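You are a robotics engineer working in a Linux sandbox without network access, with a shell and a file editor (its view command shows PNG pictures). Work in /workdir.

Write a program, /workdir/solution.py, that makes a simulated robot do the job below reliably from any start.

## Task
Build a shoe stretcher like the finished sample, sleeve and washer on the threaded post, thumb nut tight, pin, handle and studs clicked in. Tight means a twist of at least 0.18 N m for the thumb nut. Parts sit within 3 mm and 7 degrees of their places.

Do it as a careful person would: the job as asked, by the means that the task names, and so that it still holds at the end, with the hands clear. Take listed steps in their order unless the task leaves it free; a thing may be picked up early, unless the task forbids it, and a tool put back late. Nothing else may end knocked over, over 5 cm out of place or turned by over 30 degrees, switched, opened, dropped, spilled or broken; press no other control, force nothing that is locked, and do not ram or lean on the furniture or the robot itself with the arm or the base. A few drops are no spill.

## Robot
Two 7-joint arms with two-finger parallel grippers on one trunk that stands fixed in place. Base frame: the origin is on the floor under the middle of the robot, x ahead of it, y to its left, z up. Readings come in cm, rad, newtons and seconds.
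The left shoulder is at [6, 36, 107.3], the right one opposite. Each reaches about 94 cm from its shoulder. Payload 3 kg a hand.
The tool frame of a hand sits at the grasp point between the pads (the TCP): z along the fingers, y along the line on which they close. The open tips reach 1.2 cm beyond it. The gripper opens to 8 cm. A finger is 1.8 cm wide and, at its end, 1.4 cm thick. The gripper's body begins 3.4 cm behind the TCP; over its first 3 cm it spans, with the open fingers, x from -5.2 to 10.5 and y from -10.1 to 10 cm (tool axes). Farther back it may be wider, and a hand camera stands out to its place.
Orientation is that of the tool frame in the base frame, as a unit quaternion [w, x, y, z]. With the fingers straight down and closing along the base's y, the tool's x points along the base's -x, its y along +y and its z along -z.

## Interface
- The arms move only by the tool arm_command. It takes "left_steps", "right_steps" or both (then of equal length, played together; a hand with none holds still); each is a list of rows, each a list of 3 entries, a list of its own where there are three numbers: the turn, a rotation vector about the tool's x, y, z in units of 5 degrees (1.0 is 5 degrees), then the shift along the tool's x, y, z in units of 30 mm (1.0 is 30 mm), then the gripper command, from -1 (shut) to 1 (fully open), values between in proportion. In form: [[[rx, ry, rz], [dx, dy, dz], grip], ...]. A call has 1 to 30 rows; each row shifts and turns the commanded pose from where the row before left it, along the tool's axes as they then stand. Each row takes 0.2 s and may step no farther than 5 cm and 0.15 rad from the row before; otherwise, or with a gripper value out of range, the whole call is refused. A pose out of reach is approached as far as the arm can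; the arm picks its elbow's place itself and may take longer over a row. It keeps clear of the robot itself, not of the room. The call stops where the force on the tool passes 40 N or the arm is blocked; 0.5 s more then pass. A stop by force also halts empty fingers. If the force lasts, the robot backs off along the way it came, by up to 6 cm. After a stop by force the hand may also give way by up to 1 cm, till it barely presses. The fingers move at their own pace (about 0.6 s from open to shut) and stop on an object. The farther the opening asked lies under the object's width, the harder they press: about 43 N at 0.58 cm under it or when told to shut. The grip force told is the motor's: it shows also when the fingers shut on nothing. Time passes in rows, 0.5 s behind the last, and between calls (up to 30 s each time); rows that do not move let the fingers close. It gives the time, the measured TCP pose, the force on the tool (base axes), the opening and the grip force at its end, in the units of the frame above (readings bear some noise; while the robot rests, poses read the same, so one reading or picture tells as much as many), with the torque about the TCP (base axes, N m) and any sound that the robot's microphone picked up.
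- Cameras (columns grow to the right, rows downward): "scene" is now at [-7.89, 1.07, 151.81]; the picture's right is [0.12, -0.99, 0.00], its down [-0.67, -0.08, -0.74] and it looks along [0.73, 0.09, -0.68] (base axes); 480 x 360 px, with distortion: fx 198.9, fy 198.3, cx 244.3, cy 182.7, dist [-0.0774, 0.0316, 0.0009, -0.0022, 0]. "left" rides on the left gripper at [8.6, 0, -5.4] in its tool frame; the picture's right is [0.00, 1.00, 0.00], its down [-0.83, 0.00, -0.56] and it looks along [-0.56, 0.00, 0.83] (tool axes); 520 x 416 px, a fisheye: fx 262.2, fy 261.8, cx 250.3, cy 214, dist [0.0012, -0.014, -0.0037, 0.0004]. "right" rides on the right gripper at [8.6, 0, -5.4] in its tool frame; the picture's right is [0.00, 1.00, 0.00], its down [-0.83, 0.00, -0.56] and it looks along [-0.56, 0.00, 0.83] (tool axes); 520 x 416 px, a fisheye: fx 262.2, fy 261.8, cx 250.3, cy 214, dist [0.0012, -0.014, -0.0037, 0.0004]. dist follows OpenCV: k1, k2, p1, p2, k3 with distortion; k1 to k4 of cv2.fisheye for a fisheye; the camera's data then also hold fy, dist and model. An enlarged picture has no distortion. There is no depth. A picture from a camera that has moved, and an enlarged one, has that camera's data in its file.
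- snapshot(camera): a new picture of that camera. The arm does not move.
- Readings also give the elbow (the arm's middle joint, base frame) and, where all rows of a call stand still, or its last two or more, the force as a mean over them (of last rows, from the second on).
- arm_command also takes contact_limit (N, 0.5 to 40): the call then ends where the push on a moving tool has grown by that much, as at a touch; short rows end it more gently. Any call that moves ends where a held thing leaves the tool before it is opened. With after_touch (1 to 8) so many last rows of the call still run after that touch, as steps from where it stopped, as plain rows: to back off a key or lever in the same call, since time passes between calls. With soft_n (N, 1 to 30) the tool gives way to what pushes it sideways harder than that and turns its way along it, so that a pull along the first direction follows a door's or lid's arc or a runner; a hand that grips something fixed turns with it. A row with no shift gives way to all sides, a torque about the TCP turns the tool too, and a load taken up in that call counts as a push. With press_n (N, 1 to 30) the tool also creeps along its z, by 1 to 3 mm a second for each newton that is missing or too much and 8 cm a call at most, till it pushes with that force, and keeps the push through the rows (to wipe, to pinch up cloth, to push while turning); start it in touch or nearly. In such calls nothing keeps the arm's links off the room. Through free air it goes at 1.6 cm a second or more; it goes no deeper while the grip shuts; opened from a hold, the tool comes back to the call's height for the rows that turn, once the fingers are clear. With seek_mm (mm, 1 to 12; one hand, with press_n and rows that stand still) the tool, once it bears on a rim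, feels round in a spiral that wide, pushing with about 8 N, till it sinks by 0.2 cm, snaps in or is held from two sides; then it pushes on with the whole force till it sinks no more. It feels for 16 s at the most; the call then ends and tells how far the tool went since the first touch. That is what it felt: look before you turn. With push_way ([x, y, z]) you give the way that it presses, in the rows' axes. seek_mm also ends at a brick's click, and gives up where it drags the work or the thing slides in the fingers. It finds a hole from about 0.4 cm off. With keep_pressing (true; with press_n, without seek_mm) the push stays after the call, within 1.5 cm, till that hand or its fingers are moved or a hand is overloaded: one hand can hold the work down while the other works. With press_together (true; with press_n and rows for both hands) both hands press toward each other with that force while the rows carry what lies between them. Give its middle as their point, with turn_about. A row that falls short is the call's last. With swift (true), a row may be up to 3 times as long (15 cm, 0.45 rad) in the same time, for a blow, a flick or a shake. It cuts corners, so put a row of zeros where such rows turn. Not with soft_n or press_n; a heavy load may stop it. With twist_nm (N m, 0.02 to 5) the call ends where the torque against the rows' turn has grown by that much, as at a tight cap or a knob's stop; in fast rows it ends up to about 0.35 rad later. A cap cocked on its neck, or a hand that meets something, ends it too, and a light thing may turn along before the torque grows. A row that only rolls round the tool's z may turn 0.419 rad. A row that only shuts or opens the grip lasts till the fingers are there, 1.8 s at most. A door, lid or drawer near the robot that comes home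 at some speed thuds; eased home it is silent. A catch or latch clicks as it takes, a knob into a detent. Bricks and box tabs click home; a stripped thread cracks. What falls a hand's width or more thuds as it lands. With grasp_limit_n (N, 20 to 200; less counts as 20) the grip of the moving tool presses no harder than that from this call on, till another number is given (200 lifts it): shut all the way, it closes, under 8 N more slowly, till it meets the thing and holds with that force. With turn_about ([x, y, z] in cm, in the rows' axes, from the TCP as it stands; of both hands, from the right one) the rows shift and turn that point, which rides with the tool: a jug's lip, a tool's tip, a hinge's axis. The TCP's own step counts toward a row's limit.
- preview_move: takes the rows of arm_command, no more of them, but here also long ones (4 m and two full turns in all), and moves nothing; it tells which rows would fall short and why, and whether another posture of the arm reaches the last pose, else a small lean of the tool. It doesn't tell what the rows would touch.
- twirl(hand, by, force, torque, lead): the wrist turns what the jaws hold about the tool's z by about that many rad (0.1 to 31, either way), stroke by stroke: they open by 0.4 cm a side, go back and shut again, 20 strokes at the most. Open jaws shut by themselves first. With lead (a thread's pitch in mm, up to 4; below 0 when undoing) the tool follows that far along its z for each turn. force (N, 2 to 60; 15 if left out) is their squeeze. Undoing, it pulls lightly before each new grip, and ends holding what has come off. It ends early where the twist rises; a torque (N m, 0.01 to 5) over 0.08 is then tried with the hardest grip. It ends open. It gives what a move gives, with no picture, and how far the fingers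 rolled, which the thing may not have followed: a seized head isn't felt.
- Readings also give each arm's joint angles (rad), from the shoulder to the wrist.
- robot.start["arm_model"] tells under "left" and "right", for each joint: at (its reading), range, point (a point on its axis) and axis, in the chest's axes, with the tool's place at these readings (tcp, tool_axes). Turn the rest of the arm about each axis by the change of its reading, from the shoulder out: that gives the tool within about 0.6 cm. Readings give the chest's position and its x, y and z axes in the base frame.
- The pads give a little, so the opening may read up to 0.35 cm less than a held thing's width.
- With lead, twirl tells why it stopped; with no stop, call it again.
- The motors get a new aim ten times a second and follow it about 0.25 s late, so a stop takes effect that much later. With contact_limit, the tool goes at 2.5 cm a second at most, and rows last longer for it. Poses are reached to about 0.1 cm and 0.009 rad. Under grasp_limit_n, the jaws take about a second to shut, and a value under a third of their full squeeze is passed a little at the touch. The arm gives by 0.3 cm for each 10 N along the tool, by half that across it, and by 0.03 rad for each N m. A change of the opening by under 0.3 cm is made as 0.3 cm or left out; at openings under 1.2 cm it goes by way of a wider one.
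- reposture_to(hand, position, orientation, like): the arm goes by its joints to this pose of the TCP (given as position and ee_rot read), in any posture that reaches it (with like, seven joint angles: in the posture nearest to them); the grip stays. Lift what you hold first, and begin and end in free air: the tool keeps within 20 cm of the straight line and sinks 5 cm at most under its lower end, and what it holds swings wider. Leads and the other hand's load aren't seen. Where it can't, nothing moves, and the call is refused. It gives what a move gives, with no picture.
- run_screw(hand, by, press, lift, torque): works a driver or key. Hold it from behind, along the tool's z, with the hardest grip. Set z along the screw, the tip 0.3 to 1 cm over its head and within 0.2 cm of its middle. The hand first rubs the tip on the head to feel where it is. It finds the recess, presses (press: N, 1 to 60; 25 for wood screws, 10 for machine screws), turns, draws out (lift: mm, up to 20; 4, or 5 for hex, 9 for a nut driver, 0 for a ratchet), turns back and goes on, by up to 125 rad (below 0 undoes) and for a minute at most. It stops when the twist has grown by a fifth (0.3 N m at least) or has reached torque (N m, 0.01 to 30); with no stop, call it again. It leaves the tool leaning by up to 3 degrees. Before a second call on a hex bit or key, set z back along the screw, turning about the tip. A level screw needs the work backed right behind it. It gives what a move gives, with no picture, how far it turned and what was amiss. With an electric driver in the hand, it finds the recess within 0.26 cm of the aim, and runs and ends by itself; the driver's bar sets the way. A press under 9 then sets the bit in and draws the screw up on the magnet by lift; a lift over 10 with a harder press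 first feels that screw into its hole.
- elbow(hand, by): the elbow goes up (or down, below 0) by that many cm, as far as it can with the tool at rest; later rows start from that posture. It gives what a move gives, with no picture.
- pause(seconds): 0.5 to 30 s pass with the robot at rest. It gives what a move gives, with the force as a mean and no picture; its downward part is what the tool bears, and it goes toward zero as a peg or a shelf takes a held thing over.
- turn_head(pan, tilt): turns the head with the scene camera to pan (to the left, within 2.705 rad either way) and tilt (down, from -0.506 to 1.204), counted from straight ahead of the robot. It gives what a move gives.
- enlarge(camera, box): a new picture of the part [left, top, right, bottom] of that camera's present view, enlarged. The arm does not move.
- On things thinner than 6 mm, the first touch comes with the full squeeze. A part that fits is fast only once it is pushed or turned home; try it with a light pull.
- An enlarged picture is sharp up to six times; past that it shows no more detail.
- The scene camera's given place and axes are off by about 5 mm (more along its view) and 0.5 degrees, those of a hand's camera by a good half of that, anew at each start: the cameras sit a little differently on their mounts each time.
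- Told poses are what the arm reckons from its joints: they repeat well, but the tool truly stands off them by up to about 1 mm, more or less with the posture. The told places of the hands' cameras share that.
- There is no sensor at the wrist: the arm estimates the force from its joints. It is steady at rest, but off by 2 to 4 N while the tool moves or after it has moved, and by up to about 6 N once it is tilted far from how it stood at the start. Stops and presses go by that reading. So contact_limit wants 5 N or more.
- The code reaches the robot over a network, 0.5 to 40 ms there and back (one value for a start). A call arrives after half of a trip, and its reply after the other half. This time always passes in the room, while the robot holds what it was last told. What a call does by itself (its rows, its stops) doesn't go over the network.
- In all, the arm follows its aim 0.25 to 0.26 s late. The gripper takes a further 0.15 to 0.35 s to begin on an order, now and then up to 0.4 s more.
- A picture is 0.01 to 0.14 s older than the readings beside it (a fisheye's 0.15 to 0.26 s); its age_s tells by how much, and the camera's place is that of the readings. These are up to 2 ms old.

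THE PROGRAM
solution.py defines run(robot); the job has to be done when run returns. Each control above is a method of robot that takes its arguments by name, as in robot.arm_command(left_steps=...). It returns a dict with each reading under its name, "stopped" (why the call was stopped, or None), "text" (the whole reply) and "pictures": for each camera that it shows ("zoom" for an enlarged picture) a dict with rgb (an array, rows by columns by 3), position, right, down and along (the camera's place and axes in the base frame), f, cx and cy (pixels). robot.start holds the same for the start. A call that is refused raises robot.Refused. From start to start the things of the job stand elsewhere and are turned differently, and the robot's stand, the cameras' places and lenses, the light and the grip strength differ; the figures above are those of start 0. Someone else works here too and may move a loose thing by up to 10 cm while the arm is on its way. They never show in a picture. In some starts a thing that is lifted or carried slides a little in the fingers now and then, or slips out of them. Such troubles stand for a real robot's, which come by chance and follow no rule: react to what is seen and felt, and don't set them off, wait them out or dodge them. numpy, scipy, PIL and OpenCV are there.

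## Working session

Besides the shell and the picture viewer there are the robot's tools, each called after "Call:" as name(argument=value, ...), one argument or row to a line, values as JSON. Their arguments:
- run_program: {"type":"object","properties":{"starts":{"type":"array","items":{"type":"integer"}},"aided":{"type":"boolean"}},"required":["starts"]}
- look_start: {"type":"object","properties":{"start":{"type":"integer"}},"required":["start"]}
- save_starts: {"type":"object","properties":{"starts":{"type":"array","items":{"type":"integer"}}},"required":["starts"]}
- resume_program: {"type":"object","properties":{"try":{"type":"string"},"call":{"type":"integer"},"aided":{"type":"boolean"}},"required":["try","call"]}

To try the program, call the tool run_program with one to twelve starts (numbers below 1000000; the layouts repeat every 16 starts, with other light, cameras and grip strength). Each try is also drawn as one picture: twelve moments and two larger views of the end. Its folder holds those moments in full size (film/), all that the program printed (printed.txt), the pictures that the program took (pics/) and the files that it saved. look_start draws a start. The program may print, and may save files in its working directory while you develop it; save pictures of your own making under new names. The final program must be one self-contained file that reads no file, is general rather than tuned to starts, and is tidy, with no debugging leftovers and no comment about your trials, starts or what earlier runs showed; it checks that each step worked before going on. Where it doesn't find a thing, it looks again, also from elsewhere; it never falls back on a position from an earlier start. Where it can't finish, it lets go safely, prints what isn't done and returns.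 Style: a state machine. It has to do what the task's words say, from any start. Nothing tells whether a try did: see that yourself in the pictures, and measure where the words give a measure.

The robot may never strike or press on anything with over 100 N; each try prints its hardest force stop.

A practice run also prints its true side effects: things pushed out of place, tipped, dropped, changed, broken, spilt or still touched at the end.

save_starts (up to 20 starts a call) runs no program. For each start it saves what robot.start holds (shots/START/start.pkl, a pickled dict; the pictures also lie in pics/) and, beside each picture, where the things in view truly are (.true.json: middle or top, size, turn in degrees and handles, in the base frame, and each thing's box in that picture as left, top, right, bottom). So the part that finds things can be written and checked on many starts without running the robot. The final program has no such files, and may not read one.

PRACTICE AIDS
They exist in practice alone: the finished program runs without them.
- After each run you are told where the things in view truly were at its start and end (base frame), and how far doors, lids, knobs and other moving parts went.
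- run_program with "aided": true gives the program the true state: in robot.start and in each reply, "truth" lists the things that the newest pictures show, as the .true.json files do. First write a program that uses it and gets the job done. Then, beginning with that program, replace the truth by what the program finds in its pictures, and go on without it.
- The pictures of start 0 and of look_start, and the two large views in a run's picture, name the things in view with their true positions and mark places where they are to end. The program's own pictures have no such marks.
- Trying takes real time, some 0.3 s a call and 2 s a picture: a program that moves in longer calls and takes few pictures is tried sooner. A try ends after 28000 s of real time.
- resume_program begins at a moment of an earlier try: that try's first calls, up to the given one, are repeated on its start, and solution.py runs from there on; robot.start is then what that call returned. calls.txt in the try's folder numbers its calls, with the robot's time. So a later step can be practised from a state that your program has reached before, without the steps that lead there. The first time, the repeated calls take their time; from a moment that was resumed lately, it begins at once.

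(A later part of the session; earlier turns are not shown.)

Call:
run_program(
  starts=[0,2,3,4,6,9],
  aided=true,
)

```text
start 0: the program ran to its end; ended at 7 s after 16 calls; force stops 0; side effects: none; picture: runs/008_start0/film.png
truly, at the start (base frame, cm): stretcher frame middle [75.4, 11.8, 78.4], turned 177.0 degrees; spreader sleeve middle [69.8, 10.5, 77.3], turned -7.0 degrees; left toe half middle [62.3, 35.5, 77.4], turned -12.0 degrees; right toe half middle [78.9, 31.3, 77.4], turned -1.0 degrees; bridge plate middle [68.9, -4.1, 77.4], turned -106.0 degrees; washer middle [62.3, -3.1, 79.0], turned -88.0 degrees; stretcher heel middle [79.5, -8.3, 78.0], turned 117.0 degrees; thumb nut middle [71.4, -30.2, 76.7], turned -109.0 degrees; lock pin middle [61.7, 10.1, 78.0], turned -88.0 degrees; stretcher handle middle [74.0, -21.3, 76.7], turned -170.0 degrees; pressure stud middle [61.4, 19.5, 78.4], turned -88.0 degrees; pressure stud middle [61.6, 14.9, 78.4], turned -88.0 degrees; peg block middle [61.8, 8.1, 77.4], turned -88.0 degrees; rest block middle [68.9, -4.1, 76.6], turned -106.0 degrees; finished sample stretcher middle [86.0, 25.0, 78.8], turned 0.0 degrees
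truly, at the end (base frame, cm): stretcher frame middle [75.4, 11.8, 78.4], turned 177.0 degrees; spreader sleeve middle [69.8, 10.5, 77.3], turned -7.0 degrees; left toe half middle [62.3, 35.5, 77.4], turned -12.0 degrees; right toe half middle [78.9, 31.3, 77.4], turned -1.0 degrees; bridge plate middle [68.9, -4.1, 77.4], turned -106.0 degrees; washer middle [62.3, -3.1, 79.0], turned -88.0 degrees; stretcher heel middle [79.5, -8.3, 78.0], turned 117.0 degrees; thumb nut middle [71.4, -30.2, 76.7], turned -109.0 degrees; lock pin middle [61.7, 10.1, 78.0], turned -88.0 degrees; stretcher handle middle [74.0, -21.3, 76.7], turned -170.0 degrees; pressure stud middle [61.4, 19.5, 78.4], turned -88.0 degrees; pressure stud middle [61.6, 14.9, 78.4], turned -88.0 degrees; rest block middle [68.9, -4.1, 76.6], turned -106.0 degrees; finished sample stretcher middle [86.0, 25.0, 78.8], turned 0.0 degrees; shoe box lid middle [100.1, -14.9, 99.8], turned -90.0 degrees; empty size 38 shoe box middle [100.1, -14.9, 98.3], turned -90.0 degrees
left move [ 70.7  28.1 100. ] err [-0.08  0.01 -0.05] [0.   0.23 0.  ] F [-0.3, 2.3, -0.9] gap 8.01
right move [ 70.7 -15.9 100. ] err [ 0.01 -0.05 -0.06] [0.   0.11 0.  ] F [-1.1, 1.4, -2.7] gap 8.01
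cpu 0.626587456

start 2: the program ran to its end; ended at 7 s after 16 calls; force stops 0; side effects: none; picture: runs/008_start2/film.png
truly, at the start (base frame, cm): stretcher frame middle [67.2, -1.0, 78.4], turned 7.0 degrees; spreader sleeve middle [56.1, 19.5, 77.3], turned -6.0 degrees; left toe half middle [63.4, 23.4, 77.4], turned 0.0 degrees; right toe half middle [70.7, 22.8, 77.4], turned 26.0 degrees; bridge plate middle [56.5, -19.2, 77.4], turned -100.0 degrees; washer middle [59.6, -12.3, 79.0], turned -87.0 degrees; stretcher heel middle [67.4, -26.6, 78.0], turned -25.0 degrees; thumb nut middle [76.4, -19.7, 76.7], turned -6.0 degrees; lock pin middle [58.8, 0.9, 78.0], turned -87.0 degrees; stretcher handle middle [59.2, -5.6, 79.5], turned -87.0 degrees; pressure stud middle [58.3, 10.4, 78.4], turned -87.0 degrees; pressure stud middle [58.6, 5.7, 78.4], turned -87.0 degrees; rest block middle [56.5, -19.2, 76.6], turned -100.0 degrees; finished sample stretcher middle [81.0, 15.0, 78.8], turned 0.0 degrees; shoe box lid middle [95.1, -24.9, 99.8], turned -90.0 degrees; empty size 38 shoe box middle [95.1, -24.9, 98.3], turned -90.0 degrees
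truly, at the end (base frame, cm): stretcher frame middle [67.2, -1.0, 78.4], turned 7.0 degrees; spreader sleeve middle [56.1, 19.5, 77.3], turned -6.0 degrees; left toe half middle [63.4, 23.4, 77.4], turned 0.0 degrees; right toe half middle [70.7, 22.8, 77.4], turned 26.0 degrees; bridge plate middle [56.5, -19.2, 77.4], turned -100.0 degrees; washer middle [59.6, -12.3, 79.0], turned -87.0 degrees; stretcher heel middle [67.4, -26.6, 78.0], turned -25.0 degrees; thumb nut middle [76.4, -19.7, 76.7], turned -6.0 degrees; lock pin middle [58.8, 0.9, 78.0], turned -87.0 degrees; stretcher handle middle [59.2, -5.6, 79.5], turned -87.0 degrees; pressure stud middle [58.3, 10.4, 78.4], turned -87.0 degrees; pressure stud middle [58.6, 5.7, 78.4], turned -87.0 degrees; finished sample stretcher middle [81.0, 15.0, 78.8], turned 0.0 degrees; rest block middle [56.5, -19.2, 76.6], turned -100.0 degrees; shoe box lid middle [95.1, -24.9, 99.8], turned -90.0 degrees; empty size 38 shoe box middle [95.1, -24.9, 98.3], turned -90.0 degrees
left move [ 67.8  18.9 100. ] err [-0.03 -0.02 -0.06] [ 0.    0.   -0.11] F [-3.4, 2.4, 0.2] gap 7.99
right move [ 67.8 -25.1 100. ] err [0.02 0.03 0.01] [0.   0.11 0.  ] F [1.0, -1.0, -2.2] gap 7.99
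cpu 0.612685192

start 3: the program ran to its end; ended at 7 s after 16 calls; force stops 0; side effects: none; picture: runs/008_start3/film.png
truly, at the start (base frame, cm): stretcher frame middle [77.7, -12.9, 78.4], turned 4.0 degrees; spreader sleeve middle [71.4, -18.4, 77.3], turned -74.0 degrees; left toe half middle [61.4, 17.1, 77.4], turned -3.0 degrees; right toe half middle [76.3, 18.4, 77.4], turned 8.0 degrees; bridge plate middle [64.9, -30.3, 77.4], turned -59.0 degrees; washer middle [62.0, -16.9, 79.0], turned -95.0 degrees; stretcher heel middle [69.1, -40.7, 78.0], turned -67.0 degrees; thumb nut middle [73.3, -29.6, 76.7], turned -27.0 degrees; lock pin middle [63.1, -3.8, 78.0], turned -95.0 degrees; stretcher handle middle [66.1, -12.4, 76.7], turned 138.0 degrees; pressure stud middle [63.9, 5.7, 78.4], turned -95.0 degrees; pressure stud middle [63.5, 1.0, 78.4], turned -95.0 degrees; rest block middle [64.9, -30.3, 76.6], turned -59.0 degrees; peg block middle [62.9, -5.8, 77.4], turned -95.0 degrees; finished sample stretcher middle [86.0, 10.0, 78.8], turned 0.0 degrees
truly, at the end (base frame, cm): stretcher frame middle [77.7, -12.9, 78.4], turned 4.0 degrees; spreader sleeve middle [71.4, -18.4, 77.3], turned -74.0 degrees; left toe half middle [61.4, 17.1, 77.4], turned -3.0 degrees; right toe half middle [76.3, 18.4, 77.4], turned 8.0 degrees; bridge plate middle [64.9, -30.3, 77.4], turned -59.0 degrees; washer middle [62.0, -16.9, 79.0], turned -95.0 degrees; stretcher heel middle [69.1, -40.7, 78.0], turned -67.0 degrees; thumb nut middle [73.3, -29.6, 76.7], turned -27.0 degrees; lock pin middle [63.1, -3.8, 78.0], turned -95.0 degrees; stretcher handle middle [66.1, -12.4, 76.7], turned 138.0 degrees; pressure stud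 middle [63.9, 5.7, 78.4], turned -95.0 degrees; pressure stud middle [63.5, 1.0, 78.4], turned -95.0 degrees; rest block middle [64.9, -30.3, 76.6], turned -59.0 degrees; finished sample stretcher middle [86.0, 10.0, 78.8], turned 0.0 degrees; shoe box lid middle [100.1, -29.9, 99.8], turned -90.0 degrees; empty size 38 shoe box middle [100.1, -29.9, 98.3], turned -90.0 degrees
left move [ 72.1  14.2 100. ] err [-0.04  0.05 -0.06] [0.   0.11 0.  ] F [0.5, 1.1, -1.3] gap 8.0
right move [ 72.1 -29.8 100. ] err [-0.02  0.02 -0.06] [0.   0.11 0.11] F [0.9, -1.0, 0.1] gap 8.0
cpu 0.6201297459999999

start 4: the program ran to its end; ended at 8 s after 16 calls; force stops 0; side effects: none; picture: runs/008_start4/film.png
truly, at the start (base frame, cm): stretcher frame middle [69.7, -12.4, 78.4], turned 4.0 degrees; spreader sleeve middle [68.6, 11.3, 77.3], turned 90.0 degrees; left toe half middle [61.7, 20.3, 77.4], turned -15.0 degrees; right toe half middle [70.8, 19.8, 77.4], turned 7.0 degrees; bridge plate middle [56.4, -26.5, 77.4], turned -109.0 degrees; washer middle [59.8, -15.7, 79.0], turned -81.0 degrees; stretcher heel middle [63.8, -45.0, 78.0], turned -35.0 degrees; thumb nut middle [64.0, -30.1, 76.7], turned -176.0 degrees; lock pin middle [57.7, -2.7, 78.0], turned -81.0 degrees; stretcher handle middle [74.0, -15.6, 76.7], turned 85.0 degrees; pressure stud middle [56.2, 6.7, 78.4], turned -81.0 degrees; pressure stud middle [57.0, 2.1, 78.4], turned -81.0 degrees; rest block middle [56.4, -26.5, 76.6], turned -109.0 degrees; peg block middle [58.0, -4.6, 77.4], turned -81.0 degrees; finished sample stretcher middle [81.0, 10.0, 78.8], turned 0.0 degrees
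truly, at the end (base frame, cm): stretcher frame middle [69.7, -12.4, 78.4], turned 4.0 degrees; spreader sleeve middle [68.6, 11.3, 77.3], turned 90.0 degrees; left toe half middle [61.7, 20.3, 77.4], turned -15.0 degrees; right toe half middle [70.8, 19.8, 77.4], turned 7.0 degrees; bridge plate middle [56.4, -26.5, 77.4], turned -109.0 degrees; washer middle [59.8, -15.7, 79.0], turned -81.0 degrees; stretcher heel middle [63.8, -45.0, 78.0], turned -35.0 degrees; thumb nut middle [64.0, -30.1, 76.7], turned -176.0 degrees; lock pin middle [57.7, -2.7, 78.0], turned -81.0 degrees; stretcher handle middle [74.0, -15.6, 76.7], turned 85.0 degrees; pressure stud middle [56.2, 6.7, 78.4], turned -81.0 degrees; pressure stud middle [57.0, 2.1, 78.4], turned -81.0 degrees; rest block middle [56.4, -26.5, 76.6], turned -109.0 degrees; finished sample stretcher middle [81.0, 10.0, 78.8], turned 0.0 degrees; shoe box lid middle [95.1, -29.9, 99.8], turned -90.0 degrees; empty size 38 shoe box middle [95.1, -29.9, 98.3], turned -90.0 degrees
truly, parts that move: stapler arm turns from 0 (shut) to 9 (open) degrees: -0 at the start, -0 to -0 on the way, -0 at the end
left move [ 66.7  15.3 100. ] err [-0.03  0.04 -0.02] [0. 0. 0.] F [-1.4, -0.9, -0.1] gap 7.99
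right move [ 66.7 -28.7 100. ] err [0.02 0.03 0.04] [-0.11 -0.23  0.11] F [-1.5, 0.5, 1.6] gap 7.99
cpu 0.646367401

start 6: the program ran to its end; ended at 8 s after 16 calls; force stops 0; side effects: none; picture: runs/008_start6/film.png
truly, at the start (base frame, cm): stretcher frame middle [82.7, -3.7, 78.4], turned -3.0 degrees; spreader sleeve middle [78.0, 13.9, 77.3], turned -128.0 degrees; left toe half middle [71.1, 27.3, 77.4], turned -5.0 degrees; right toe half middle [80.8, 26.8, 77.4], turned 10.0 degrees; bridge plate middle [74.3, -12.4, 77.4], turned -71.0 degrees; washer middle [67.4, -9.6, 79.0], turned -88.0 degrees; stretcher heel middle [76.5, -22.5, 78.0], turned -126.0 degrees; thumb nut middle [82.3, -32.4, 76.7], turned -44.0 degrees; lock pin middle [66.9, 3.6, 78.0], turned -88.0 degrees; stretcher handle middle [78.8, -4.7, 76.7], turned -90.0 degrees; pressure stud middle [66.5, 13.1, 78.4], turned -88.0 degrees; pressure stud middle [66.7, 8.4, 78.4], turned -88.0 degrees; peg block middle [67.0, 1.6, 77.4], turned -88.0 degrees; rest block middle [74.3, -12.4, 76.6], turned -71.0 degrees; finished sample stretcher middle [91.0, 15.0, 78.8], turned 0.0 degrees
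truly, at the end (base frame, cm): stretcher frame middle [82.7, -3.7, 78.4], turned -3.0 degrees; spreader sleeve middle [78.0, 13.9, 77.3], turned -128.0 degrees; left toe half middle [71.1, 27.3, 77.4], turned -5.0 degrees; right toe half middle [80.8, 26.8, 77.4], turned 10.0 degrees; bridge plate middle [74.3, -12.4, 77.4], turned -71.0 degrees; washer middle [67.4, -9.6, 79.0], turned -88.0 degrees; stretcher heel middle [76.5, -22.5, 78.0], turned -126.0 degrees; thumb nut middle [82.3, -32.4, 76.7], turned -44.0 degrees; lock pin middle [66.9, 3.6, 78.0], turned -88.0 degrees; stretcher handle middle [78.8, -4.7, 76.7], turned -90.0 degrees; pressure stud middle [66.5, 13.1, 78.4], turned -88.0 degrees; pressure stud middle [66.7, 8.4, 78.4], turned -88.0 degrees; rest block middle [74.3, -12.4, 76.6], turned -71.0 degrees; finished sample stretcher middle [91.0, 15.0, 78.8], turned 0.0 degrees; shoe box lid middle [105.1, -24.9, 99.8], turned -90.0 degrees; empty size 38 shoe box middle [105.1, -24.9, 98.3], turned -90.0 degrees
truly, parts that move: stapler arm turns from 0 (shut) to 9 (open) degrees: -0 at the start, -0 to -0 on the way, -0 at the end
left move [ 75.9  21.6 100. ] err [ 0.    0.03 -0.07] [ 0.    0.11 -0.11] F [1.1, -0.4, 1.1] gap 8.01
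right move [ 75.9 -22.4 100. ] err [-0.09  0.02 -0.03] [0.   0.23 0.  ] F [0.4, -0.1, 0.3] gap 8.01
cpu 0.7906603220000001

start 9: the program ran to its end; ended at 7 s after 16 calls; force stops 0; side effects: none; picture: runs/008_start9/film.png
truly, at the start (base frame, cm): stretcher frame middle [78.8, -5.2, 78.4], turned 0.0 degrees; spreader sleeve middle [85.8, -9.0, 77.3], turned 84.0 degrees; left toe half middle [70.1, 26.5, 77.4], turned 9.0 degrees; right toe half middle [82.6, 19.2, 77.4], turned 7.0 degrees; bridge plate middle [69.4, -16.0, 77.4], turned -98.0 degrees; washer middle [67.6, -7.2, 79.0], turned -85.0 degrees; stretcher heel middle [75.9, -25.6, 78.0], turned 103.0 degrees; thumb nut middle [81.9, -34.7, 76.7], turned 65.0 degrees; lock pin middle [66.5, 6.0, 78.0], turned -85.0 degrees; stretcher handle middle [69.6, -10.6, 77.4], turned -93.0 degrees; pressure stud middle [65.7, 15.5, 78.4], turned -85.0 degrees; pressure stud middle [66.1, 10.8, 78.4], turned -85.0 degrees; peg block middle [66.7, 4.0, 77.4], turned -85.0 degrees; rest block middle [69.4, -16.0, 76.6], turned -98.0 degrees; finished sample stretcher middle [91.0, 15.1, 78.8], turned 0.0 degrees
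truly, at the end (base frame, cm): stretcher frame middle [78.8, -5.2, 78.4], turned 0.0 degrees; spreader sleeve middle [85.8, -9.0, 77.3], turned 84.0 degrees; left toe half middle [70.1, 26.5, 77.4], turned 9.0 degrees; right toe half middle [82.6, 19.2, 77.4], turned 7.0 degrees; bridge plate middle [69.4, -16.0, 77.4], turned -98.0 degrees; washer middle [67.6, -7.2, 79.0], turned -85.0 degrees; stretcher heel middle [75.9, -25.6, 78.0], turned 103.0 degrees; thumb nut middle [81.9, -34.7, 76.7], turned 65.0 degrees; lock pin middle [66.5, 6.0, 78.0], turned -85.0 degrees; stretcher handle middle [69.6, -10.6, 77.4], turned -93.0 degrees; pressure stud middle [65.7, 15.5, 78.4], turned -85.0 degrees; pressure stud middle [66.1, 10.8, 78.4], turned -85.0 degrees; rest block middle [69.4, -16.0, 76.6], turned -98.0 degrees; finished sample stretcher middle [91.0, 15.1, 78.8], turned 0.0 degrees; shoe box lid middle [105.1, -24.9, 99.8], turned -90.0 degrees; empty size 38 shoe box middle [105.1, -24.9, 98.3], turned -90.0 degrees
truly, parts that move: stapler arm turns from 0 (shut) to 9 (open) degrees: -0 at the start, -0 to -0 on the way, -0 at the end
left move [ 75.5  24.  100. ] err [-0.05  0.01  0.02] [0. 0. 0.] F [-0.8, 0.2, 0.2] gap 8.01
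right move [ 75.5 -20.  100. ] err [-0.01  0.03 -0.02] [0.   0.11 0.  ] F [0.1, -1.4, -1.1] gap 8.01
cpu 0.329781474
```

```bash
cd /workdir; ls runs
```

```text
002_start1
003_start5
004_start5
005_start6
006_start5
007_start5
008_start0
008_start2
008_start3
008_start4
008_start6
008_start9
```

```bash
cd /workdir && cat > src/10_geometry.py <<'E'
# ---------------------------------------------------------------- geometry

X, Y, Z = np.eye(3)


def unit(v):
    return v / (np.linalg.norm(v, axis=-1, keepdims=True) + 1e-12)


def pose(p=(0, 0, 0), R=None):
    T = np.eye(4)
    T[:3, 3] = p
    if R is not None:
        T[:3, :3] = R
    return T


def turn(v):
    """The pose that only turns, by the rotation vector v."""
    return pose(R=cv2.Rodrigues(np.asarray(v, float))[0])


def rotvec(T):
    return Rotation.from_matrix(T[:3, :3]).as_rotvec()


def inverse(T):
    return pose(-T[:3, :3].T @ T[:3, 3], T[:3, :3].T)


def apply(T, points):
    return np.asarray(points, float) @ T[:3, :3].T + T[:3, 3]


def about(point, v):
    """The motion that turns by the rotation vector v round a point."""
    return pose(point) @ turn(v) @ pose(-np.asarray(point, float))


def angle_between(a, b):
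    return np.arctan2(np.linalg.norm(np.cross(a, b)), np.dot(a, b))


def swing(a, b):
    """The shortest rotation vector that takes direction a to direction b."""
    return unit(np.cross(a, b)) * angle_between(a, b)


def wrap(angle, period=2 * np.pi):
    return (angle + period / 2) % period - period / 2


def yaw_of(T):
    return np.arctan2(T[1, 0] - T[0, 1], T[0, 0] + T[1, 1])


def flat(x, y, z, yaw):
    return pose((x, y, z)) @ turn(Z * yaw)


def blend(A, B, share):
    return pose(A[:3, 3] + share * (B[:3, 3] - A[:3, 3]),
                (A @ turn(share * rotvec(inverse(A) @ B)))[:3, :3])


def apart(A, B):
    """Distance and angle between two poses."""
    return np.linalg.norm(A[:3, 3] - B[:3, 3]), np.linalg.norm(rotvec(inverse(A) @ B))


E
cat > src/20_shapes.py <<'E'
# ---------------------------------------------------------------- shapes

WOOD, BRASS, RED, BLUE, STEEL, BLACK = range(6)


def box(xs, ys, zs):
    return np.array(list(itertools.product(xs, ys, zs)), float)


def circle(radius, z, x=0.0, y=0.0, sides=24):
    a = np.arange(sides) * 2 * np.pi / sides
    return np.stack([x + radius * np.cos(a), y + radius * np.sin(a), np.full(sides, z)], 1)


def lathe(profile, x=0.0, y=0.0, sides=24):
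    """The corners of a round solid, from its (radius, height) pairs."""
    return np.vstack([circle(r, z, x, y, sides) for r, z in profile])


class Shape:
    """A rigid thing: convex solids (corners, material) and the rims of its
    holes (outline, normal, material), with points along all their edges."""

    SPACING = 0.15

    def __init__(self, solids, rims=()):
        self.corners = np.vstack([s[0] for s in solids] + [r[0] for r in rims])
        self.solids, edges, first = [], [], 0
        for owner, (corners, material) in enumerate(solids):
            hull = ConvexHull(corners)
            self.solids.append((corners, np.unique(hull.equations.round(5), axis=0), material))
            normals = hull.equations[:, :3]
            for i, (face, neighbours) in enumerate(zip(hull.simplices, hull.neighbors)):
                for k, j in enumerate(neighbours):
                    if i < j and normals[i] @ normals[j] < 0.99999:
                        edges.append((first + face[k - 1], first + face[k - 2],
                                      normals[i], normals[j], material, owner))
            first += len(corners)
        for outline, normal, material in rims:
            edges += [(first + k, first + (k + 1) % len(outline), normal, normal, material, -1)
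                      for k in range(len(outline))]
            first += len(outline)
        self._sample_edges(*(np.array(column) for column in zip(*edges)))
        self.low, self.high = self.corners.min(0), self.corners.max(0)
        self.middle = (self.low + self.high) / 2
        self.radius = np.linalg.norm(self.corners - self.middle, axis=1).max()

    def _sample_edges(self, a, b, side_a, side_b, material, owner):
        span = self.corners[b] - self.corners[a]
        length = np.linalg.norm(span, axis=1)
        count = np.ceil(length / self.SPACING).astype(int)
        edge = np.repeat(np.arange(len(a)), count)
        share = np.concatenate([(np.arange(n) + 0.5) / n for n in count])
        points = self.corners[a[edge]] + share[:, None] * span[edge]
        outside = np.ones(len(points), bool)
        for k, (_, planes, _) in enumerate(self.solids):
            buried = (points @ planes[:, :3].T + planes[:, 3]).max(1) < 0.005
            outside &= ~buried | (owner[edge] == k) | (owner[edge] < 0)
        edge = edge[outside]
        self.anchors = a[edge], b[edge], share[outside]  #DEV
        self.points, self.tangents = points[outside], unit(span)[edge]
        self.sides = side_a[edge], side_b[edge]
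        self.lengths, self.materials = (length / count)[edge], material[edge]
        self.on_rim = owner[edge] < 0
        self.sharp = self.on_rim | ((side_a * side_b).sum(1)[edge] < 0.62)


E
cat > dev/models.py <<'E'
"""parametric models for offline fitting"""
from core import *
from types import SimpleNamespace as NS
PAR={}; BUILD={}
def model(**p):
    def d(f):
        PAR[f.__name__]=p; BUILD[f.__name__]=lambda q: f(NS(**q)); return f
    return d
@model(pw=2.5,py0=-2.8,py1=5.2,pt=0.2,tw=1.1,ty=-8.3,rw=0.65,rz0=1.3,rz1=1.9,ry1=-2.4,ry0=-18.1,tip=-18.7,tipw=0.35,tipz=0.15,
       cy0=-10.1,cy1=-9.7,cw=1.0,cz0=0.9,cz1=2.3,by=-4.0,px=1.9,pr=0.3,ph=3.7,ptap=0.4,ptr=0.18,sx=1.7,sy=4.3,sh=1.2,postr=0.3,posth=4.8,postt=0.2,posttr=0.2,h1=-12.7,h2=-17.5,hr=0.36)
def frame(p):
    s=[(box((-p.pw,p.pw),(p.py0,p.py1),(0,p.pt)),STEEL),(box((-p.tw,p.tw),(p.ty,p.py0),(0,p.pt)),STEEL),
       (box((-p.rw,p.rw),(p.by,p.ry1),(p.pt,p.rz0)),STEEL),
       (np.vstack([box((-p.rw,p.rw),(p.ry0,p.ry1),(p.rz0,p.rz1)),box((-p.tipw,p.tipw),(p.tip,),(p.rz0+p.tipz,p.rz1-p.tipz))]),STEEL),
       (box((-p.cw,p.cw),(p.cy0,p.cy1),(p.cz0,p.cz1)),STEEL),
       (lathe([(p.postr,p.pt),(p.postr,p.posth-p.postt),(p.posttr,p.posth)],sides=16),STEEL)]
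    for k in (-1,1):
        s.append((lathe([(p.pr,p.pt),(p.pr,p.ph-p.ptap),(p.ptr,p.ph)],k*p.px,0,16),STEEL))
        s.append((lathe([(p.pr,p.pt),(p.pr,p.sh-p.ptap),(p.ptr,p.sh)],k*p.sx,p.sy,16),STEEL))
    return s,[(circle(p.hr,p.rz1,0,y),Z,STEEL) for y in (p.h1,p.h2)]
@model(r=0.7,h=2.7,hr=0.35)
def sleeve(p): return [(lathe([(p.r,0),(p.r,p.h)]),BRASS)],[(circle(p.hr,p.h),Z,BRASS)]
@model(r=1.42,h=1.4,hr=0.33)
def nut(p): return [(lathe([(p.r,0),(p.r,p.h)],sides=12),BRASS)],[(circle(p.hr,p.h),Z,BRASS)]
@model(r=0.9,h=0.2,hr=0.35)
def washer(p): return [(lathe([(p.r,0),(p.r,p.h)]),STEEL)],[(circle(p.hr,p.h),Z,STEEL)]
@model(l=2.7,w=0.9,h=0.4,px=1.9,hr=0.38)
def bridge(p): return [(box((-p.l,p.l),(-p.w,p.w),(0,p.h)),BLUE)],[(circle(p.hr,p.h,x),Z,BLUE) for x in (-p.px,0,p.px)]
TOEY=[-1.8,-0.3,0.6,1.5,2.4,3.4,4.4,5.4,6.0,7.3,8.6,10.0]
@model(y0=-1.8,y1=10.0,yk=6.0,xi0=0.85,xi1=0.15,h=2.8,ht=1.3,bt=0.4,yb=0.0,k0=0.9,k1=0.98,k3=0.93,k4=0.72,hx0=1.9,hx1=1.7,hy1=4.3,hr=0.35,
       **{'w%d'%i:w for i,w in enumerate([3.0,3.05,3.3,3.48,3.55,3.55,3.4,3.1,2.85,2.1,1.3,0.5])})
def toe(p,side=1):
    secs=[]
    for i,y in enumerate(TOEY):
        y={0:p.y0,8:p.yk,11:p.y1}.get(i,y); w=getattr(p,'w%d'%i)
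        xi=p.xi0+(p.xi1-p.xi0)*(y-p.y0)/(p.y1-p.y0); t=(y-p.yk)/(p.y1-p.yk) if i>8 else 0
        top=p.h+(p.ht-p.h)*t; bot=p.bt*t
        secs.append([(xi,y,bot),(xi,y,top)]+[(xi+(w-xi)*k,y,bot+(top-bot)*s) for s,k in zip((0,.2,.42,.7,1),(p.k0,p.k1,1,p.k3,p.k4))])
    secs=np.array(secs)*[side,1,1]
    return [(secs[:2].reshape(-1,3),WOOD),(secs[1:].reshape(-1,3),WOOD)],[(circle(p.hr,p.h,side*x,y),Z,WOOD) for x,y in((p.hx0,0),(p.hx1,p.hy1))]
PAR['toeL']=PAR['toe']; BUILD['toeL']=lambda q: toe(NS(**q),-1)
@model(y0=-2.5,y1=2.5,h=4.0,w0=1.0,w1=1.5,w2=1.9,w3=2.2,w4=2.3,w5=2.3,k0=1.0,k2=0.93,k3=0.72,z2=3.0,tz0=1.2,tz1=2.0,tw=0.72,hr=0.35)
def heel(p):
    ys=[p.y0,-2,-1.3,-0.4,0.6,p.y1]; ws=[p.w0,p.w1,p.w2,p.w3,p.w4,p.w5]
    V=np.array([(s*w*k,y,z) for z,k in((0,p.k0),(2.0,1),(p.z2,p.k2),(p.h,p.k3)) for y,w in zip(ys,ws) for s in(-1,1)])
    rect=lambda y: np.array([(-p.tw,y,p.tz0),(p.tw,y,p.tz0),(p.tw,y,p.tz1),(-p.tw,y,p.tz1)])
    return [(V,WOOD)],[(circle(p.hr,p.h),Z,WOOD),(rect(p.y1),Y,WOOD),(rect(p.y0),-Y,WOOD)]
@model(l=3.2,r=0.8,ch=0.4,er=0.6,sr=0.4,cr=0.62,c0=-3.0,c1=-2.65,c2=-2.4,tr=0.3,tip=-4.2,tap=0.4,ttr=0.17)
def handle(p):
    bar=lathe([(p.er,-p.l),(p.r,-p.l+p.ch),(p.r,p.l-p.ch),(p.er,p.l)])[:,[2,0,1]]
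    return [(bar,WOOD),(lathe([(p.sr,p.c2),(p.sr,0)],sides=16),STEEL),(lathe([(p.cr,p.c0),(p.cr,p.c1),(p.sr,p.c2)],sides=16),STEEL),(lathe([(p.ttr,p.tip),(p.tr,p.tip+p.tap),(p.tr,p.c0)],sides=16),STEEL)],[]
@model(r=0.85,h=1.3,ch=0.15,tr=0.72)
def pin(p): return [(lathe([(p.r,0),(p.r,p.h-p.ch),(p.tr,p.h)]),BLACK)],[]
@model(r0=0.8,r1=0.9,z1=0.65,r2=0.7,z2=0.95,r3=0.35,h=1.15)
def stud(p): return [(lathe([(p.r0,0),(p.r1,p.z1),(p.r2,p.z2),(p.r3,p.h)]),RED)],[]
import json,os
if os.path.exists('/workdir/dev/par.json'):
    for k,v in json.load(open('/workdir/dev/par.json')).items(): PAR[k].update({a:b for a,b in v.items() if a in PAR[k]})
def save_par(): json.dump(PAR,open('/workdir/dev/par.json','w'))
E
cat > src/30_vision.py <<'E'
# ---------------------------------------------------------------- pictures

class Picture:
    """One picture with its lens and the pose of its camera."""

    OPPONENT = np.array([[0.33, 0.40, 0.27], [0.55, 0.25, -0.80], [0.5, -0.5, 0.0]], np.float32)

    def __init__(self, data, correction=np.eye(4)):
        axes = Rotation.from_matrix(np.array([data["right"], data["down"], data["along"]]).T)
        self.told = pose(data["position"], axes.as_matrix())
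        self.camera = self.told @ correction
        self.focal = np.array([data["f"], data.get("fy", data["f"])])
        self.centre = np.array([data["cx"], data["cy"]])
        self.fisheye = data["dist"] if data.get("model") == "fisheye" else None
        self.rgb = np.asarray(data["rgb"], np.float32)
        self.size = np.array(self.rgb.shape[1::-1])
        self.tones = cv2.GaussianBlur(self.rgb @ self.OPPONENT.T, (0, 0), 0.8)

    def project(self, points):
        q = (points - self.camera[:3, 3]) @ self.camera[:3, :3]
        if self.fisheye is None:
            return q[..., :2] / np.maximum(q[..., 2:], 0.1) * self.focal + self.centre
        off = np.linalg.norm(q[..., :2], axis=-1, keepdims=True) + 1e-9
        angle = np.arctan2(off, q[..., 2:])
        bent = angle * np.polyval([*self.fisheye[::-1], 1], np.minimum(angle, 1.3) ** 2)
        return q[..., :2] / off * bent * self.focal + self.centre

    def holds(self, pixels, margin=3):
        return ((pixels > margin) & (pixels < self.size - 1 - margin)).all(-1)

    def scale(self, point):
        """Pixels to the centimetre at a point."""
        return self.focal[0] / np.linalg.norm(point - self.camera[:3, 3])


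def sample(image, pixels):
    grid = pixels.astype(np.float32).reshape(len(pixels), -1, 2)
    values = cv2.remap(image, grid, None, cv2.INTER_LINEAR, borderMode=cv2.BORDER_REPLICATE)
    return values.reshape(pixels.shape[:-1] + image.shape[2:])


def hidden(points, eye, bodies, slack=0.02):
    """Which of the points the bodies, pairs of shape and pose, hide from the eye."""
    result = np.zeros(len(points), bool)
    for shape, T in bodies:
        back = inverse(T)
        local, lens = apply(back, points), apply(back, eye)
        rays = unit(local - lens)
        for corners, planes, _ in shape.solids:
            middle = corners.mean(0)
            passing = np.linalg.norm(np.cross(rays, middle - lens), axis=1)
            near = np.flatnonzero(
                ~result & (passing < np.linalg.norm(corners - middle, axis=1).max()))
            here = local[near] @ planes[:, :3].T + planes[:, 3] + slack
            there = planes[:, :3] @ lens + planes[:, 3] + slack
            crossing = here / (here - there + 1e-12)
            enter = np.where(here > 0, np.where(there > 0, 2.0, crossing), 0.0).max(1)
            leave = np.where((here <= 0) & (there > 0), crossing, 1.0).min(1)
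            result[near] = enter < leave
    return result


class Outline:
    """The edges of some bodies that a picture should show."""

    def __init__(self, picture, bodies, others=(), spacing=3.0):
        eye = picture.camera[:3, 3]
        columns = []
        for shape, T in bodies:
            to_eye = unit(apply(inverse(T), eye) - shape.points)
            a, b = ((side * to_eye).sum(1) for side in shape.sides)
            border = (a > 0) != (b > 0)
            shown = np.flatnonzero(border | (shape.sharp & (np.minimum(a, b) > 0.12)))
            seen_length = shape.lengths[shown] * np.linalg.norm(
                np.cross(shape.tangents[shown], to_eye[shown]), axis=1)
            run = np.cumsum(seen_length) * picture.scale(apply(T, shape.middle)) / spacing
            shown = shown[np.diff(np.floor(run), prepend=0) > 0]
            outward = shape.sides[0][shown] + shape.sides[1][shown]
            columns.append((apply(T, shape.points[shown]), shape.tangents[shown] @ T[:3, :3].T,
                            outward @ T[:3, :3].T, border[shown], shape.on_rim[shown],
                            shape.materials[shown]))
        columns = [np.concatenate(column) for column in zip(*columns)]
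        free = ~hidden(columns[0], eye, bodies)
        self.whole = max(free.sum(), 1)
        free &= picture.holds(picture.project(columns[0]))
        free[free] = ~hidden(columns[0][free], eye, others)
        self.points, tangents, outward, self.border, self.on_rim, self.materials = (
            column[free] for column in columns)
        self.picture = picture
        self.pixels = picture.project(self.points)
        along = unit(picture.project(self.points + 0.01 * tangents) - self.pixels)
        normals = along[:, ::-1] * (1, -1)
        out = picture.project(self.points + 0.01 * outward) - self.pixels
        self.normals = normals * np.where((normals * out).sum(1) < 0, -1, 1)[:, None]

    def scan(self, reach):
        """Finds the steps in tone that lie across each edge point."""
        offsets = np.arange(-reach - 2, reach + 3, dtype=float)
        lines = self.pixels[:, None] + offsets[:, None] * self.normals[:, None]
        along = (self.normals[:, ::-1] * (1, -1))[:, None]
        tones = sum(sample(self.picture.tones, lines + k * along) for k in (-1.5, 0, 1.5)) / 3
        slope = np.linalg.norm(tones[:, 2:] - tones[:, :-2], axis=2) / 2
        before, at, after = slope[:, :-2], slope[:, 1:-1], slope[:, 2:]
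        floor = 0.6 + 2.0 * np.percentile(slope, 30)
        peak = (at > before) & (at >= after) & (at > floor)
        peak &= at > 0.4 * cv2.dilate(np.ascontiguousarray(at), np.ones((1, 9), np.uint8))
        self.steps = offsets[2:-2] + np.clip(
            0.5 * (before - after) / np.minimum(before - 2 * at + after, -1e-6), -0.5, 0.5)
        self.strength = np.where(peak, at / (at + 2 * floor), 0.0)

    def match(self, moved, width):
        """For edge points moved along their normals: the way left to go, and its weight."""
        left = self.steps - moved[:, None]
        worth = self.strength * np.exp(-0.5 * (left / width) ** 2)
        rows, best = np.arange(len(left)), worth.argmax(1)
        return left[rows, best], worth[rows, best]


E
cat > src/00_head.py <<'E'
"""Builds a shoe stretcher like the finished sample."""

import itertools

import cv2
import numpy as np
from scipy.spatial import ConvexHull
from scipy.spatial.transform import Rotation


E
cat > dev/core.py <<'E'
import glob,pickle,json,sys,os,time
for _f in sorted(glob.glob('/workdir/src/*.py')): exec(compile(open(_f).read(),_f,'exec'))
def draw(pic,bodies,others=(),im=None,k=1,col=(0,255,0)):
    if im is None: im=cv2.resize(pic.rgb[...,::-1].astype(np.uint8),None,fx=k,fy=k,interpolation=cv2.INTER_CUBIC)
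    o=Outline(pic,bodies,others,spacing=4/k)
    for u in o.pixels:
        x,y=np.round((u+0.5)*k-0.5).astype(int); im[y,x]=col
        if k>1: im[y:y+2,x:x+2]=col
    return im
def tile(ims,cols,size,out='/workdir/pics/m.png'):
    ims=[cv2.resize(i,None,fx=size/max(i.shape[:2]),fy=size/max(i.shape[:2]),interpolation=cv2.INTER_AREA) for i in ims]
    H=max(i.shape[0] for i in ims); W=max(i.shape[1] for i in ims)
    M=np.zeros(((len(ims)+cols-1)//cols*H,cols*W,3),np.uint8)
    for i,im in enumerate(ims): M[i//cols*H:i//cols*H+im.shape[0],i%cols*W:i%cols*W+im.shape[1]]=im
    cv2.imwrite(out,M)
np.set_printoptions(precision=3,suppress=True,linewidth=170)
E
cat > dev/mount.py <<'E'
from core import *
M={'left':[],'right':[]}
for f in glob.glob('/workdir/runs/00[68]_*/views.pkl'):
    for k,v in pickle.load(open(f,'rb')).items():
        T=inverse(pose(*v['tcp']))@Picture(v).told; M[v['hand']].append(T)
for h in M: print(np.mean(M[h],0)[:3].round(5).tolist(),np.std(M[h],0)[:3,3])
E
cd dev && python3 mount.py
```

```text
[[4e-05, -0.82653, -0.56289, 8.61192], [1.0, 0.0001, -9e-05, 0.00147], [0.00013, -0.56289, 0.82653, -5.38347]] [0.032 0.026 0.016]
[[-0.00023, -0.82651, -0.56292, 8.64158], [1.0, -0.00019, -0.00014, -0.00994], [1e-05, -0.56292, 0.82651, -5.41987]] [0.09  0.055 0.016]
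```

```bash
cd /workdir/dev && cat > mount.py <<'E'
from core import *
R0=np.array([[0,-0.82652,-0.5629],[1,0,0],[0,-0.5629,0.82652]])
for f in sorted(glob.glob('/workdir/runs/00[68]_*/views.pkl')):
    M={'left':[],'right':[]}
    for k,v in pickle.load(open(f,'rb')).items():
        T=inverse(pose(*v['tcp']))@Picture(v).told; M[v['hand']].append(np.r_[T[:3,3],np.degrees(rotvec(pose(R=T[:3,:3]@R0.T)))])
    for h in M: print(f[14:25],h,np.mean(M[h],0),np.std(M[h],0))
for s in range(16):
    d=pickle.load(open(f'../shots/{s}/start.pkl','rb'))
    print(s,[np.array(d[h+'_position'])-d['pictures'][h]['position'] for h in M], d['pictures']['left']['along'])
E
python3 mount.py
```

```text
006_start5/ left [ 8.605 -0.013 -5.382  0.014 -0.055  0.004] [0.023 0.022 0.017 0.056 0.043 0.05 ]
006_start5/ right [ 8.69   0.046 -5.417  0.071 -0.021  0.006] [0.    0.005 0.004 0.001 0.    0.001]
008_start0/ left [ 8.59   0.018 -5.415  0.02   0.145  0.   ] [0.    0.004 0.005 0.001 0.005 0.   ]
008_start0/ right [ 8.73   0.005 -5.446  0.032  0.076  0.024] [0.01  0.005 0.014 0.003 0.053 0.002]
008_start2/ left [ 8.59   0.035 -5.378 -0.065  0.014  0.004] [0.    0.005 0.004 0.003 0.007 0.003]
008_start2/ right [ 8.715 -0.04  -5.406 -0.09  -0.     0.003] [0.005 0.006 0.004 0.004 0.044 0.002]
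008_start3/ left [ 8.647  0.022 -5.373  0.059  0.033 -0.059] [0.007 0.01  0.005 0.004 0.003 0.016]
008_start3/ right [ 8.644 -0.101 -5.406  0.002 -0.025 -0.059] [0.005 0.016 0.008 0.003 0.041 0.059]
008_start4/ left [ 8.63  -0.03  -5.382 -0.02  -0.021  0.021] [0.    0.    0.004 0.002 0.002 0.001]
008_start4/ right [ 8.503  0.058 -5.421 -0.018  0.026  0.071] [0.005 0.009 0.011 0.002 0.047 0.003]
008_start6/ left [ 8.669 -0.017 -5.383 -0.019 -0.008 -0.037] [0.009 0.    0.006 0.002 0.053 0.003]
008_start6/ right [ 8.519  0.035 -5.418 -0.012 -0.075 -0.026] [0.013 0.005 0.008 0.003 0.104 0.008]
008_start9/ left [ 8.57   0.025 -5.374  0.05   0.017  0.039] [0.    0.005 0.014 0.004 0.051 0.005]
008_start9/ right [ 8.705 -0.053 -5.423  0.043  0.004  0.071] [0.005 0.005 0.012 0.007 0.044 0.001]
0 [array([ 8.62, -0.01, -5.39]), array([ 8.71, -0.01, -5.42])] [ 0.561 -0.    -0.828]
1 [array([ 8.6 , -0.05, -5.37]), array([ 8.65,  0.08, -5.44])] [ 0.564  0.    -0.826]
2 [array([ 8.57, -0.02, -5.37]), array([ 8.74,  0.04, -5.46])] [ 0.563  0.001 -0.827]
3 [array([ 8.62, -0.02, -5.36]), array([ 8.63,  0.08, -5.43])] [ 0.562  0.001 -0.827]
4 [array([ 8.67,  0.06, -5.37]), array([ 8.49, -0.06, -5.48])] [ 0.563 -0.    -0.827]
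5 [array([ 8.56,  0.  , -5.39]), array([ 8.69, -0.04, -5.42])] [ 0.563 -0.001 -0.827]
6 [array([ 8.65,  0.  , -5.38]), array([ 8.53, -0.02, -5.4 ])] [ 0.562 -0.    -0.827]
7 [array([ 8.65, -0.02, -5.39]), array([ 8.57,  0.03, -5.44])] [ 0.561  0.001 -0.828]
8 [array([ 8.61,  0.03, -5.37]), array([ 8.64, -0.1 , -5.44])] [ 0.563 -0.    -0.827]
9 [array([ 8.6 , -0.03, -5.4 ]), array([ 8.72,  0.06, -5.45])] [ 0.564 -0.001 -0.826]
10 [array([ 8.65,  0.02, -5.35]), array([ 8.51,  0.  , -5.42])] [ 0.564 -0.    -0.826]
11 [array([ 8.65, -0.05, -5.35]), array([ 8.6 ,  0.07, -5.47])] [ 0.562 -0.001 -0.827]
12 [array([ 8.59, -0.01, -5.38]), array([ 8.67, -0.06, -5.44])] [ 0.563  0.    -0.827]
13 [array([ 8.63,  0.04, -5.39]), array([ 8.57, -0.09, -5.41])] [ 0.561 -0.    -0.828]
14 [array([ 8.6 ,  0.06, -5.39]), array([ 8.63, -0.13, -5.41])] [ 0.562 -0.001 -0.827]
15 [array([ 8.63,  0.01, -5.39]), array([ 8.6 , -0.11, -5.43])] [ 0.561 -0.    -0.827]
```

```bash
cd /workdir/dev && cat > fingers.py <<'E'
from core import *
R0=np.array([[0,-0.82652,-0.5629],[1,0,0],[0,-0.5629,0.82652]])
MOUNT=pose((8.62,0,-5.4),R0)
S=pickle.load(open('../runs/006_start5/views.pkl','rb'))
def ray(v,u): return R0@np.array([(u[0]-v['cx'])/v['f'],(u[1]-v['cy'])/v['f'],1])
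A=dict(a=(192,62),b=(236,62),c=(169,186),d=(116,187),e=(104,187),f=(180,187),g=(234,285),j=(272,184),k=(314,282),m=(11,378),l=(245,57),n=(322,57))
B=dict(a=(80,68),b=(129,68),c=(110,202),d=(55,204),e=(42,204),f=(125,203),g=(139,308),j=(222,202),k=(222,306),m=(39,409),l=(132,63),n=(215,63))
V={}
for k in A:
    r1,r2=ray(S['f_left_1_0'],A[k]),ray(S['f_left_-0.8_0'],B[k]); o1=MOUNT[:3,3]+4*Y; o2=MOUNT[:3,3]+S['f_left_-0.8_0']['gap']/2*Y
    t=np.linalg.lstsq(np.c_[r1,-r2],o2-o1,rcond=None)[0]; V[k]=(o1+t[0]*r1)*(1,-1,1); print(k,V[k])
def onx(u,x):
    r=ray(S['f_left_1_0'],u); o=MOUNT[:3,3]+4*Y; return (o+r*(x-o[0])/r[0])*(1,-1,1)
V['i']=onx((0,260),V['e'][0]+0.05); V['h']=onx((90,438),V['g'][0]-0.05); V['o']=V['m']+(0,0.5,0)
names=list(V); SEG=['ad','bc','cj','de','ei','fg','gh','gk','ln','mo']
P0=np.array([V[k] for k in names]); P=P0.copy()
cams=[]
for f in sorted(glob.glob('/workdir/runs/00[68]_*/views.pkl')):
    S=pickle.load(open(f,'rb'))
    for h in('left','right'): cams.append([f[14:25]+h,[(Picture(v),8.0 if v['gap']>7.9 else v['gap']) for k,v in S.items() if k.startswith('f_'+h) and '_0_0' not in k],np.zeros(6)])
idx=np.array([names.index(c) for s in SEG for c in s])
def shape(P,side): return Shape([],[(P[[names.index(c) for c in s]]*(1,side,1),unit(X-Z),STEEL) for s in SEG])
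def camT(x): return pose(x[:3])@about(MOUNT[:3,3],x[3:])@MOUNT
for it,w in enumerate([14,12,10,8,6,4,3,2,2,1.5,1.5,1,1,1]):
    n=P.size+6*len(cams); H=np.zeros((n,n)); g=np.zeros(n); res={s:[] for s in SEG}
    for ci,(nm,pics,x) in enumerate(cams):
        rr=[]
        for pic,gap in pics:
            for side in(-1,1):
                pic.camera=camT(x); sh=shape(P,side); T=pose((0,side*gap/2,0)); o=Outline(pic,[(sh,T)])
                if len(o.points)<5: continue
                o.scan(int(3*w+3)); r,wt=o.match(np.zeros(len(o.points)),w)
                si=np.argmin(np.linalg.norm(o.points[:,None]-apply(T,sh.points),axis=2),1); a,b,t=[q[si] for q in sh.anchors]
                G=np.stack([((pic.project(o.points+1e-3*e)-o.pixels)*o.normals).sum(1)/1e-3 for e in np.eye(3)],1)
                J=np.zeros((len(r),n)); ar=np.arange(len(r))
                for d in range(3):
                    J[ar,idx[a]*3+d]+=G[:,d]*(1-t)*(side if d==1 else 1); J[ar,idx[b]*3+d]+=G[:,d]*t*(side if d==1 else 1)
                J[:,P.size+6*ci:P.size+6*ci+6]=-np.c_[G,np.cross(o.points-pic.camera[:3,3],G)]
                H+=J.T@(J*wt[:,None])/w**2; g+=J.T@(wt*r)/w**2; rr+=list(zip(r,wt))
        rr=np.array(rr); cams[ci][0]=nm[:16].ljust(16)+' rms %.2f w %.2f'%(np.sqrt(np.average(rr[:,0]**2,weights=rr[:,1])),rr[:,1].mean())
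    pr=np.r_[np.full(P.size,1/(0.001 if it<4 else 0.3)**2),np.tile([1/.17**2]*3+[1/.003**2]*3,len(cams))]
    x=np.r_[(P-P0).ravel(),np.concatenate([c[2] for c in cams])]
    if it>=4: x[:P.size]=0
    d=np.linalg.solve(H+np.diag(pr),g-pr*x); P+=d[:P.size].reshape(-1,3)
    for ci,c in enumerate(cams): c[2]+=d[P.size+6*ci:P.size+6*ci+6]
for c in cams: print(c[0],c[2][:3],np.degrees(c[2][3:]))
for k,p in zip(names,P): print(k,p)
pickle.dump((names,P,SEG,{c[0][:16].strip():camT(c[2]) for c in cams}),open('fing.pkl','wb'))
ims=[]
for nm,pics,x in cams[1:14:3]:
    for pic,gap in pics[1:]: ims.append(draw(pic,[(shape(P,s),pose((0,s*gap/2,0))) for s in(-1,1)],k=2))
tile(ims[:8],4,390)
E
python3 fingers.py
```

```text
a [0.796 1.412 1.085]
b [0.838 0.913 1.05 ]
c [ 0.877  0.91  -0.425]
d [ 0.903  1.381 -0.451]
e [ 0.9    1.494 -0.45 ]
f [ 0.93   0.77  -0.468]
g [-0.812  0.773 -0.459]
j [ 0.927 -0.067 -0.436]
k [-0.852 -0.026 -0.406]
m [ 1.171  1.155 -2.195]
l [0.738 0.907 1.201]
n [0.752 0.062 1.189]
006_start5/left  rms 0.42 w 0.68 [ 0.023 -0.005 -0.04 ] [0.068 0.126 0.01 ]
006_start5/right rms 0.52 w 0.63 [ 0.041 -0.203  0.049] [-0.13  -0.03   0.133]
008_start0/left  rms 0.45 w 0.65 [ 0.002 -0.016  0.075] [ 0.13  -0.214 -0.095]
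008_start0/right rms 0.62 w 0.13 [ 0.077 -0.058 -0.02 ] [ 0.143 -0.228 -0.161]
008_start2/left  rms 0.56 w 0.65 [-0.085  0.199  0.316] [-0.024 -0.167 -0.086]
008_start2/right rms 0.74 w 0.14 [ 0.051  0.175 -0.151] [0.264 0.048 0.127]
008_start3/left  rms 0.43 w 0.72 [-0.223 -0.087  0.334] [ 0.217 -0.078 -0.169]
008_start3/right rms 0.45 w 0.74 [ 0.142 -0.142 -0.037] [-0.106  0.182 -0.099]
008_start4/left  rms 0.46 w 0.68 [-0.168 -0.087 -0.216] [-0.315 -0.05   0.024]
008_start4/right rms 0.63 w 0.19 [ 0.037  0.087 -0.137] [ 0.067  0.028 -0.096]
008_start6/left  rms 0.40 w 0.70 [-0.287 -0.191  0.093] [-0.192  0.178 -0.218]
008_start6/right rms 0.44 w 0.70 [0.274 0.223 0.019] [ 0.133 -0.05   0.15 ]
008_start9/left  rms 0.65 w 0.25 [ 0.095 -0.046 -0.465] [-0.513  0.194 -0.024]
008_start9/right rms 0.71 w 0.23 [-0.005 -0.119  0.192] [ 0.272  0.062 -0.053]
a [0.897 1.426 1.091]
b [0.898 0.945 1.051]
c [ 0.911  0.941 -0.453]
d [ 0.898  1.441 -0.449]
e [ 0.917  1.557 -0.46 ]
f [ 0.93   0.8   -0.474]
g [-0.87   0.799 -0.475]
j [ 0.895 -0.115 -0.407]
k [-0.804 -0.032 -0.431]
m [ 0.851  1.149 -2.08 ]
l [0.794 0.905 1.187]
n [0.78  0.052 1.177]
i [ 0.984  1.967 -1.177]
h [-0.975  1.556 -1.804]
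o [ 1.192  1.672 -2.208]
```

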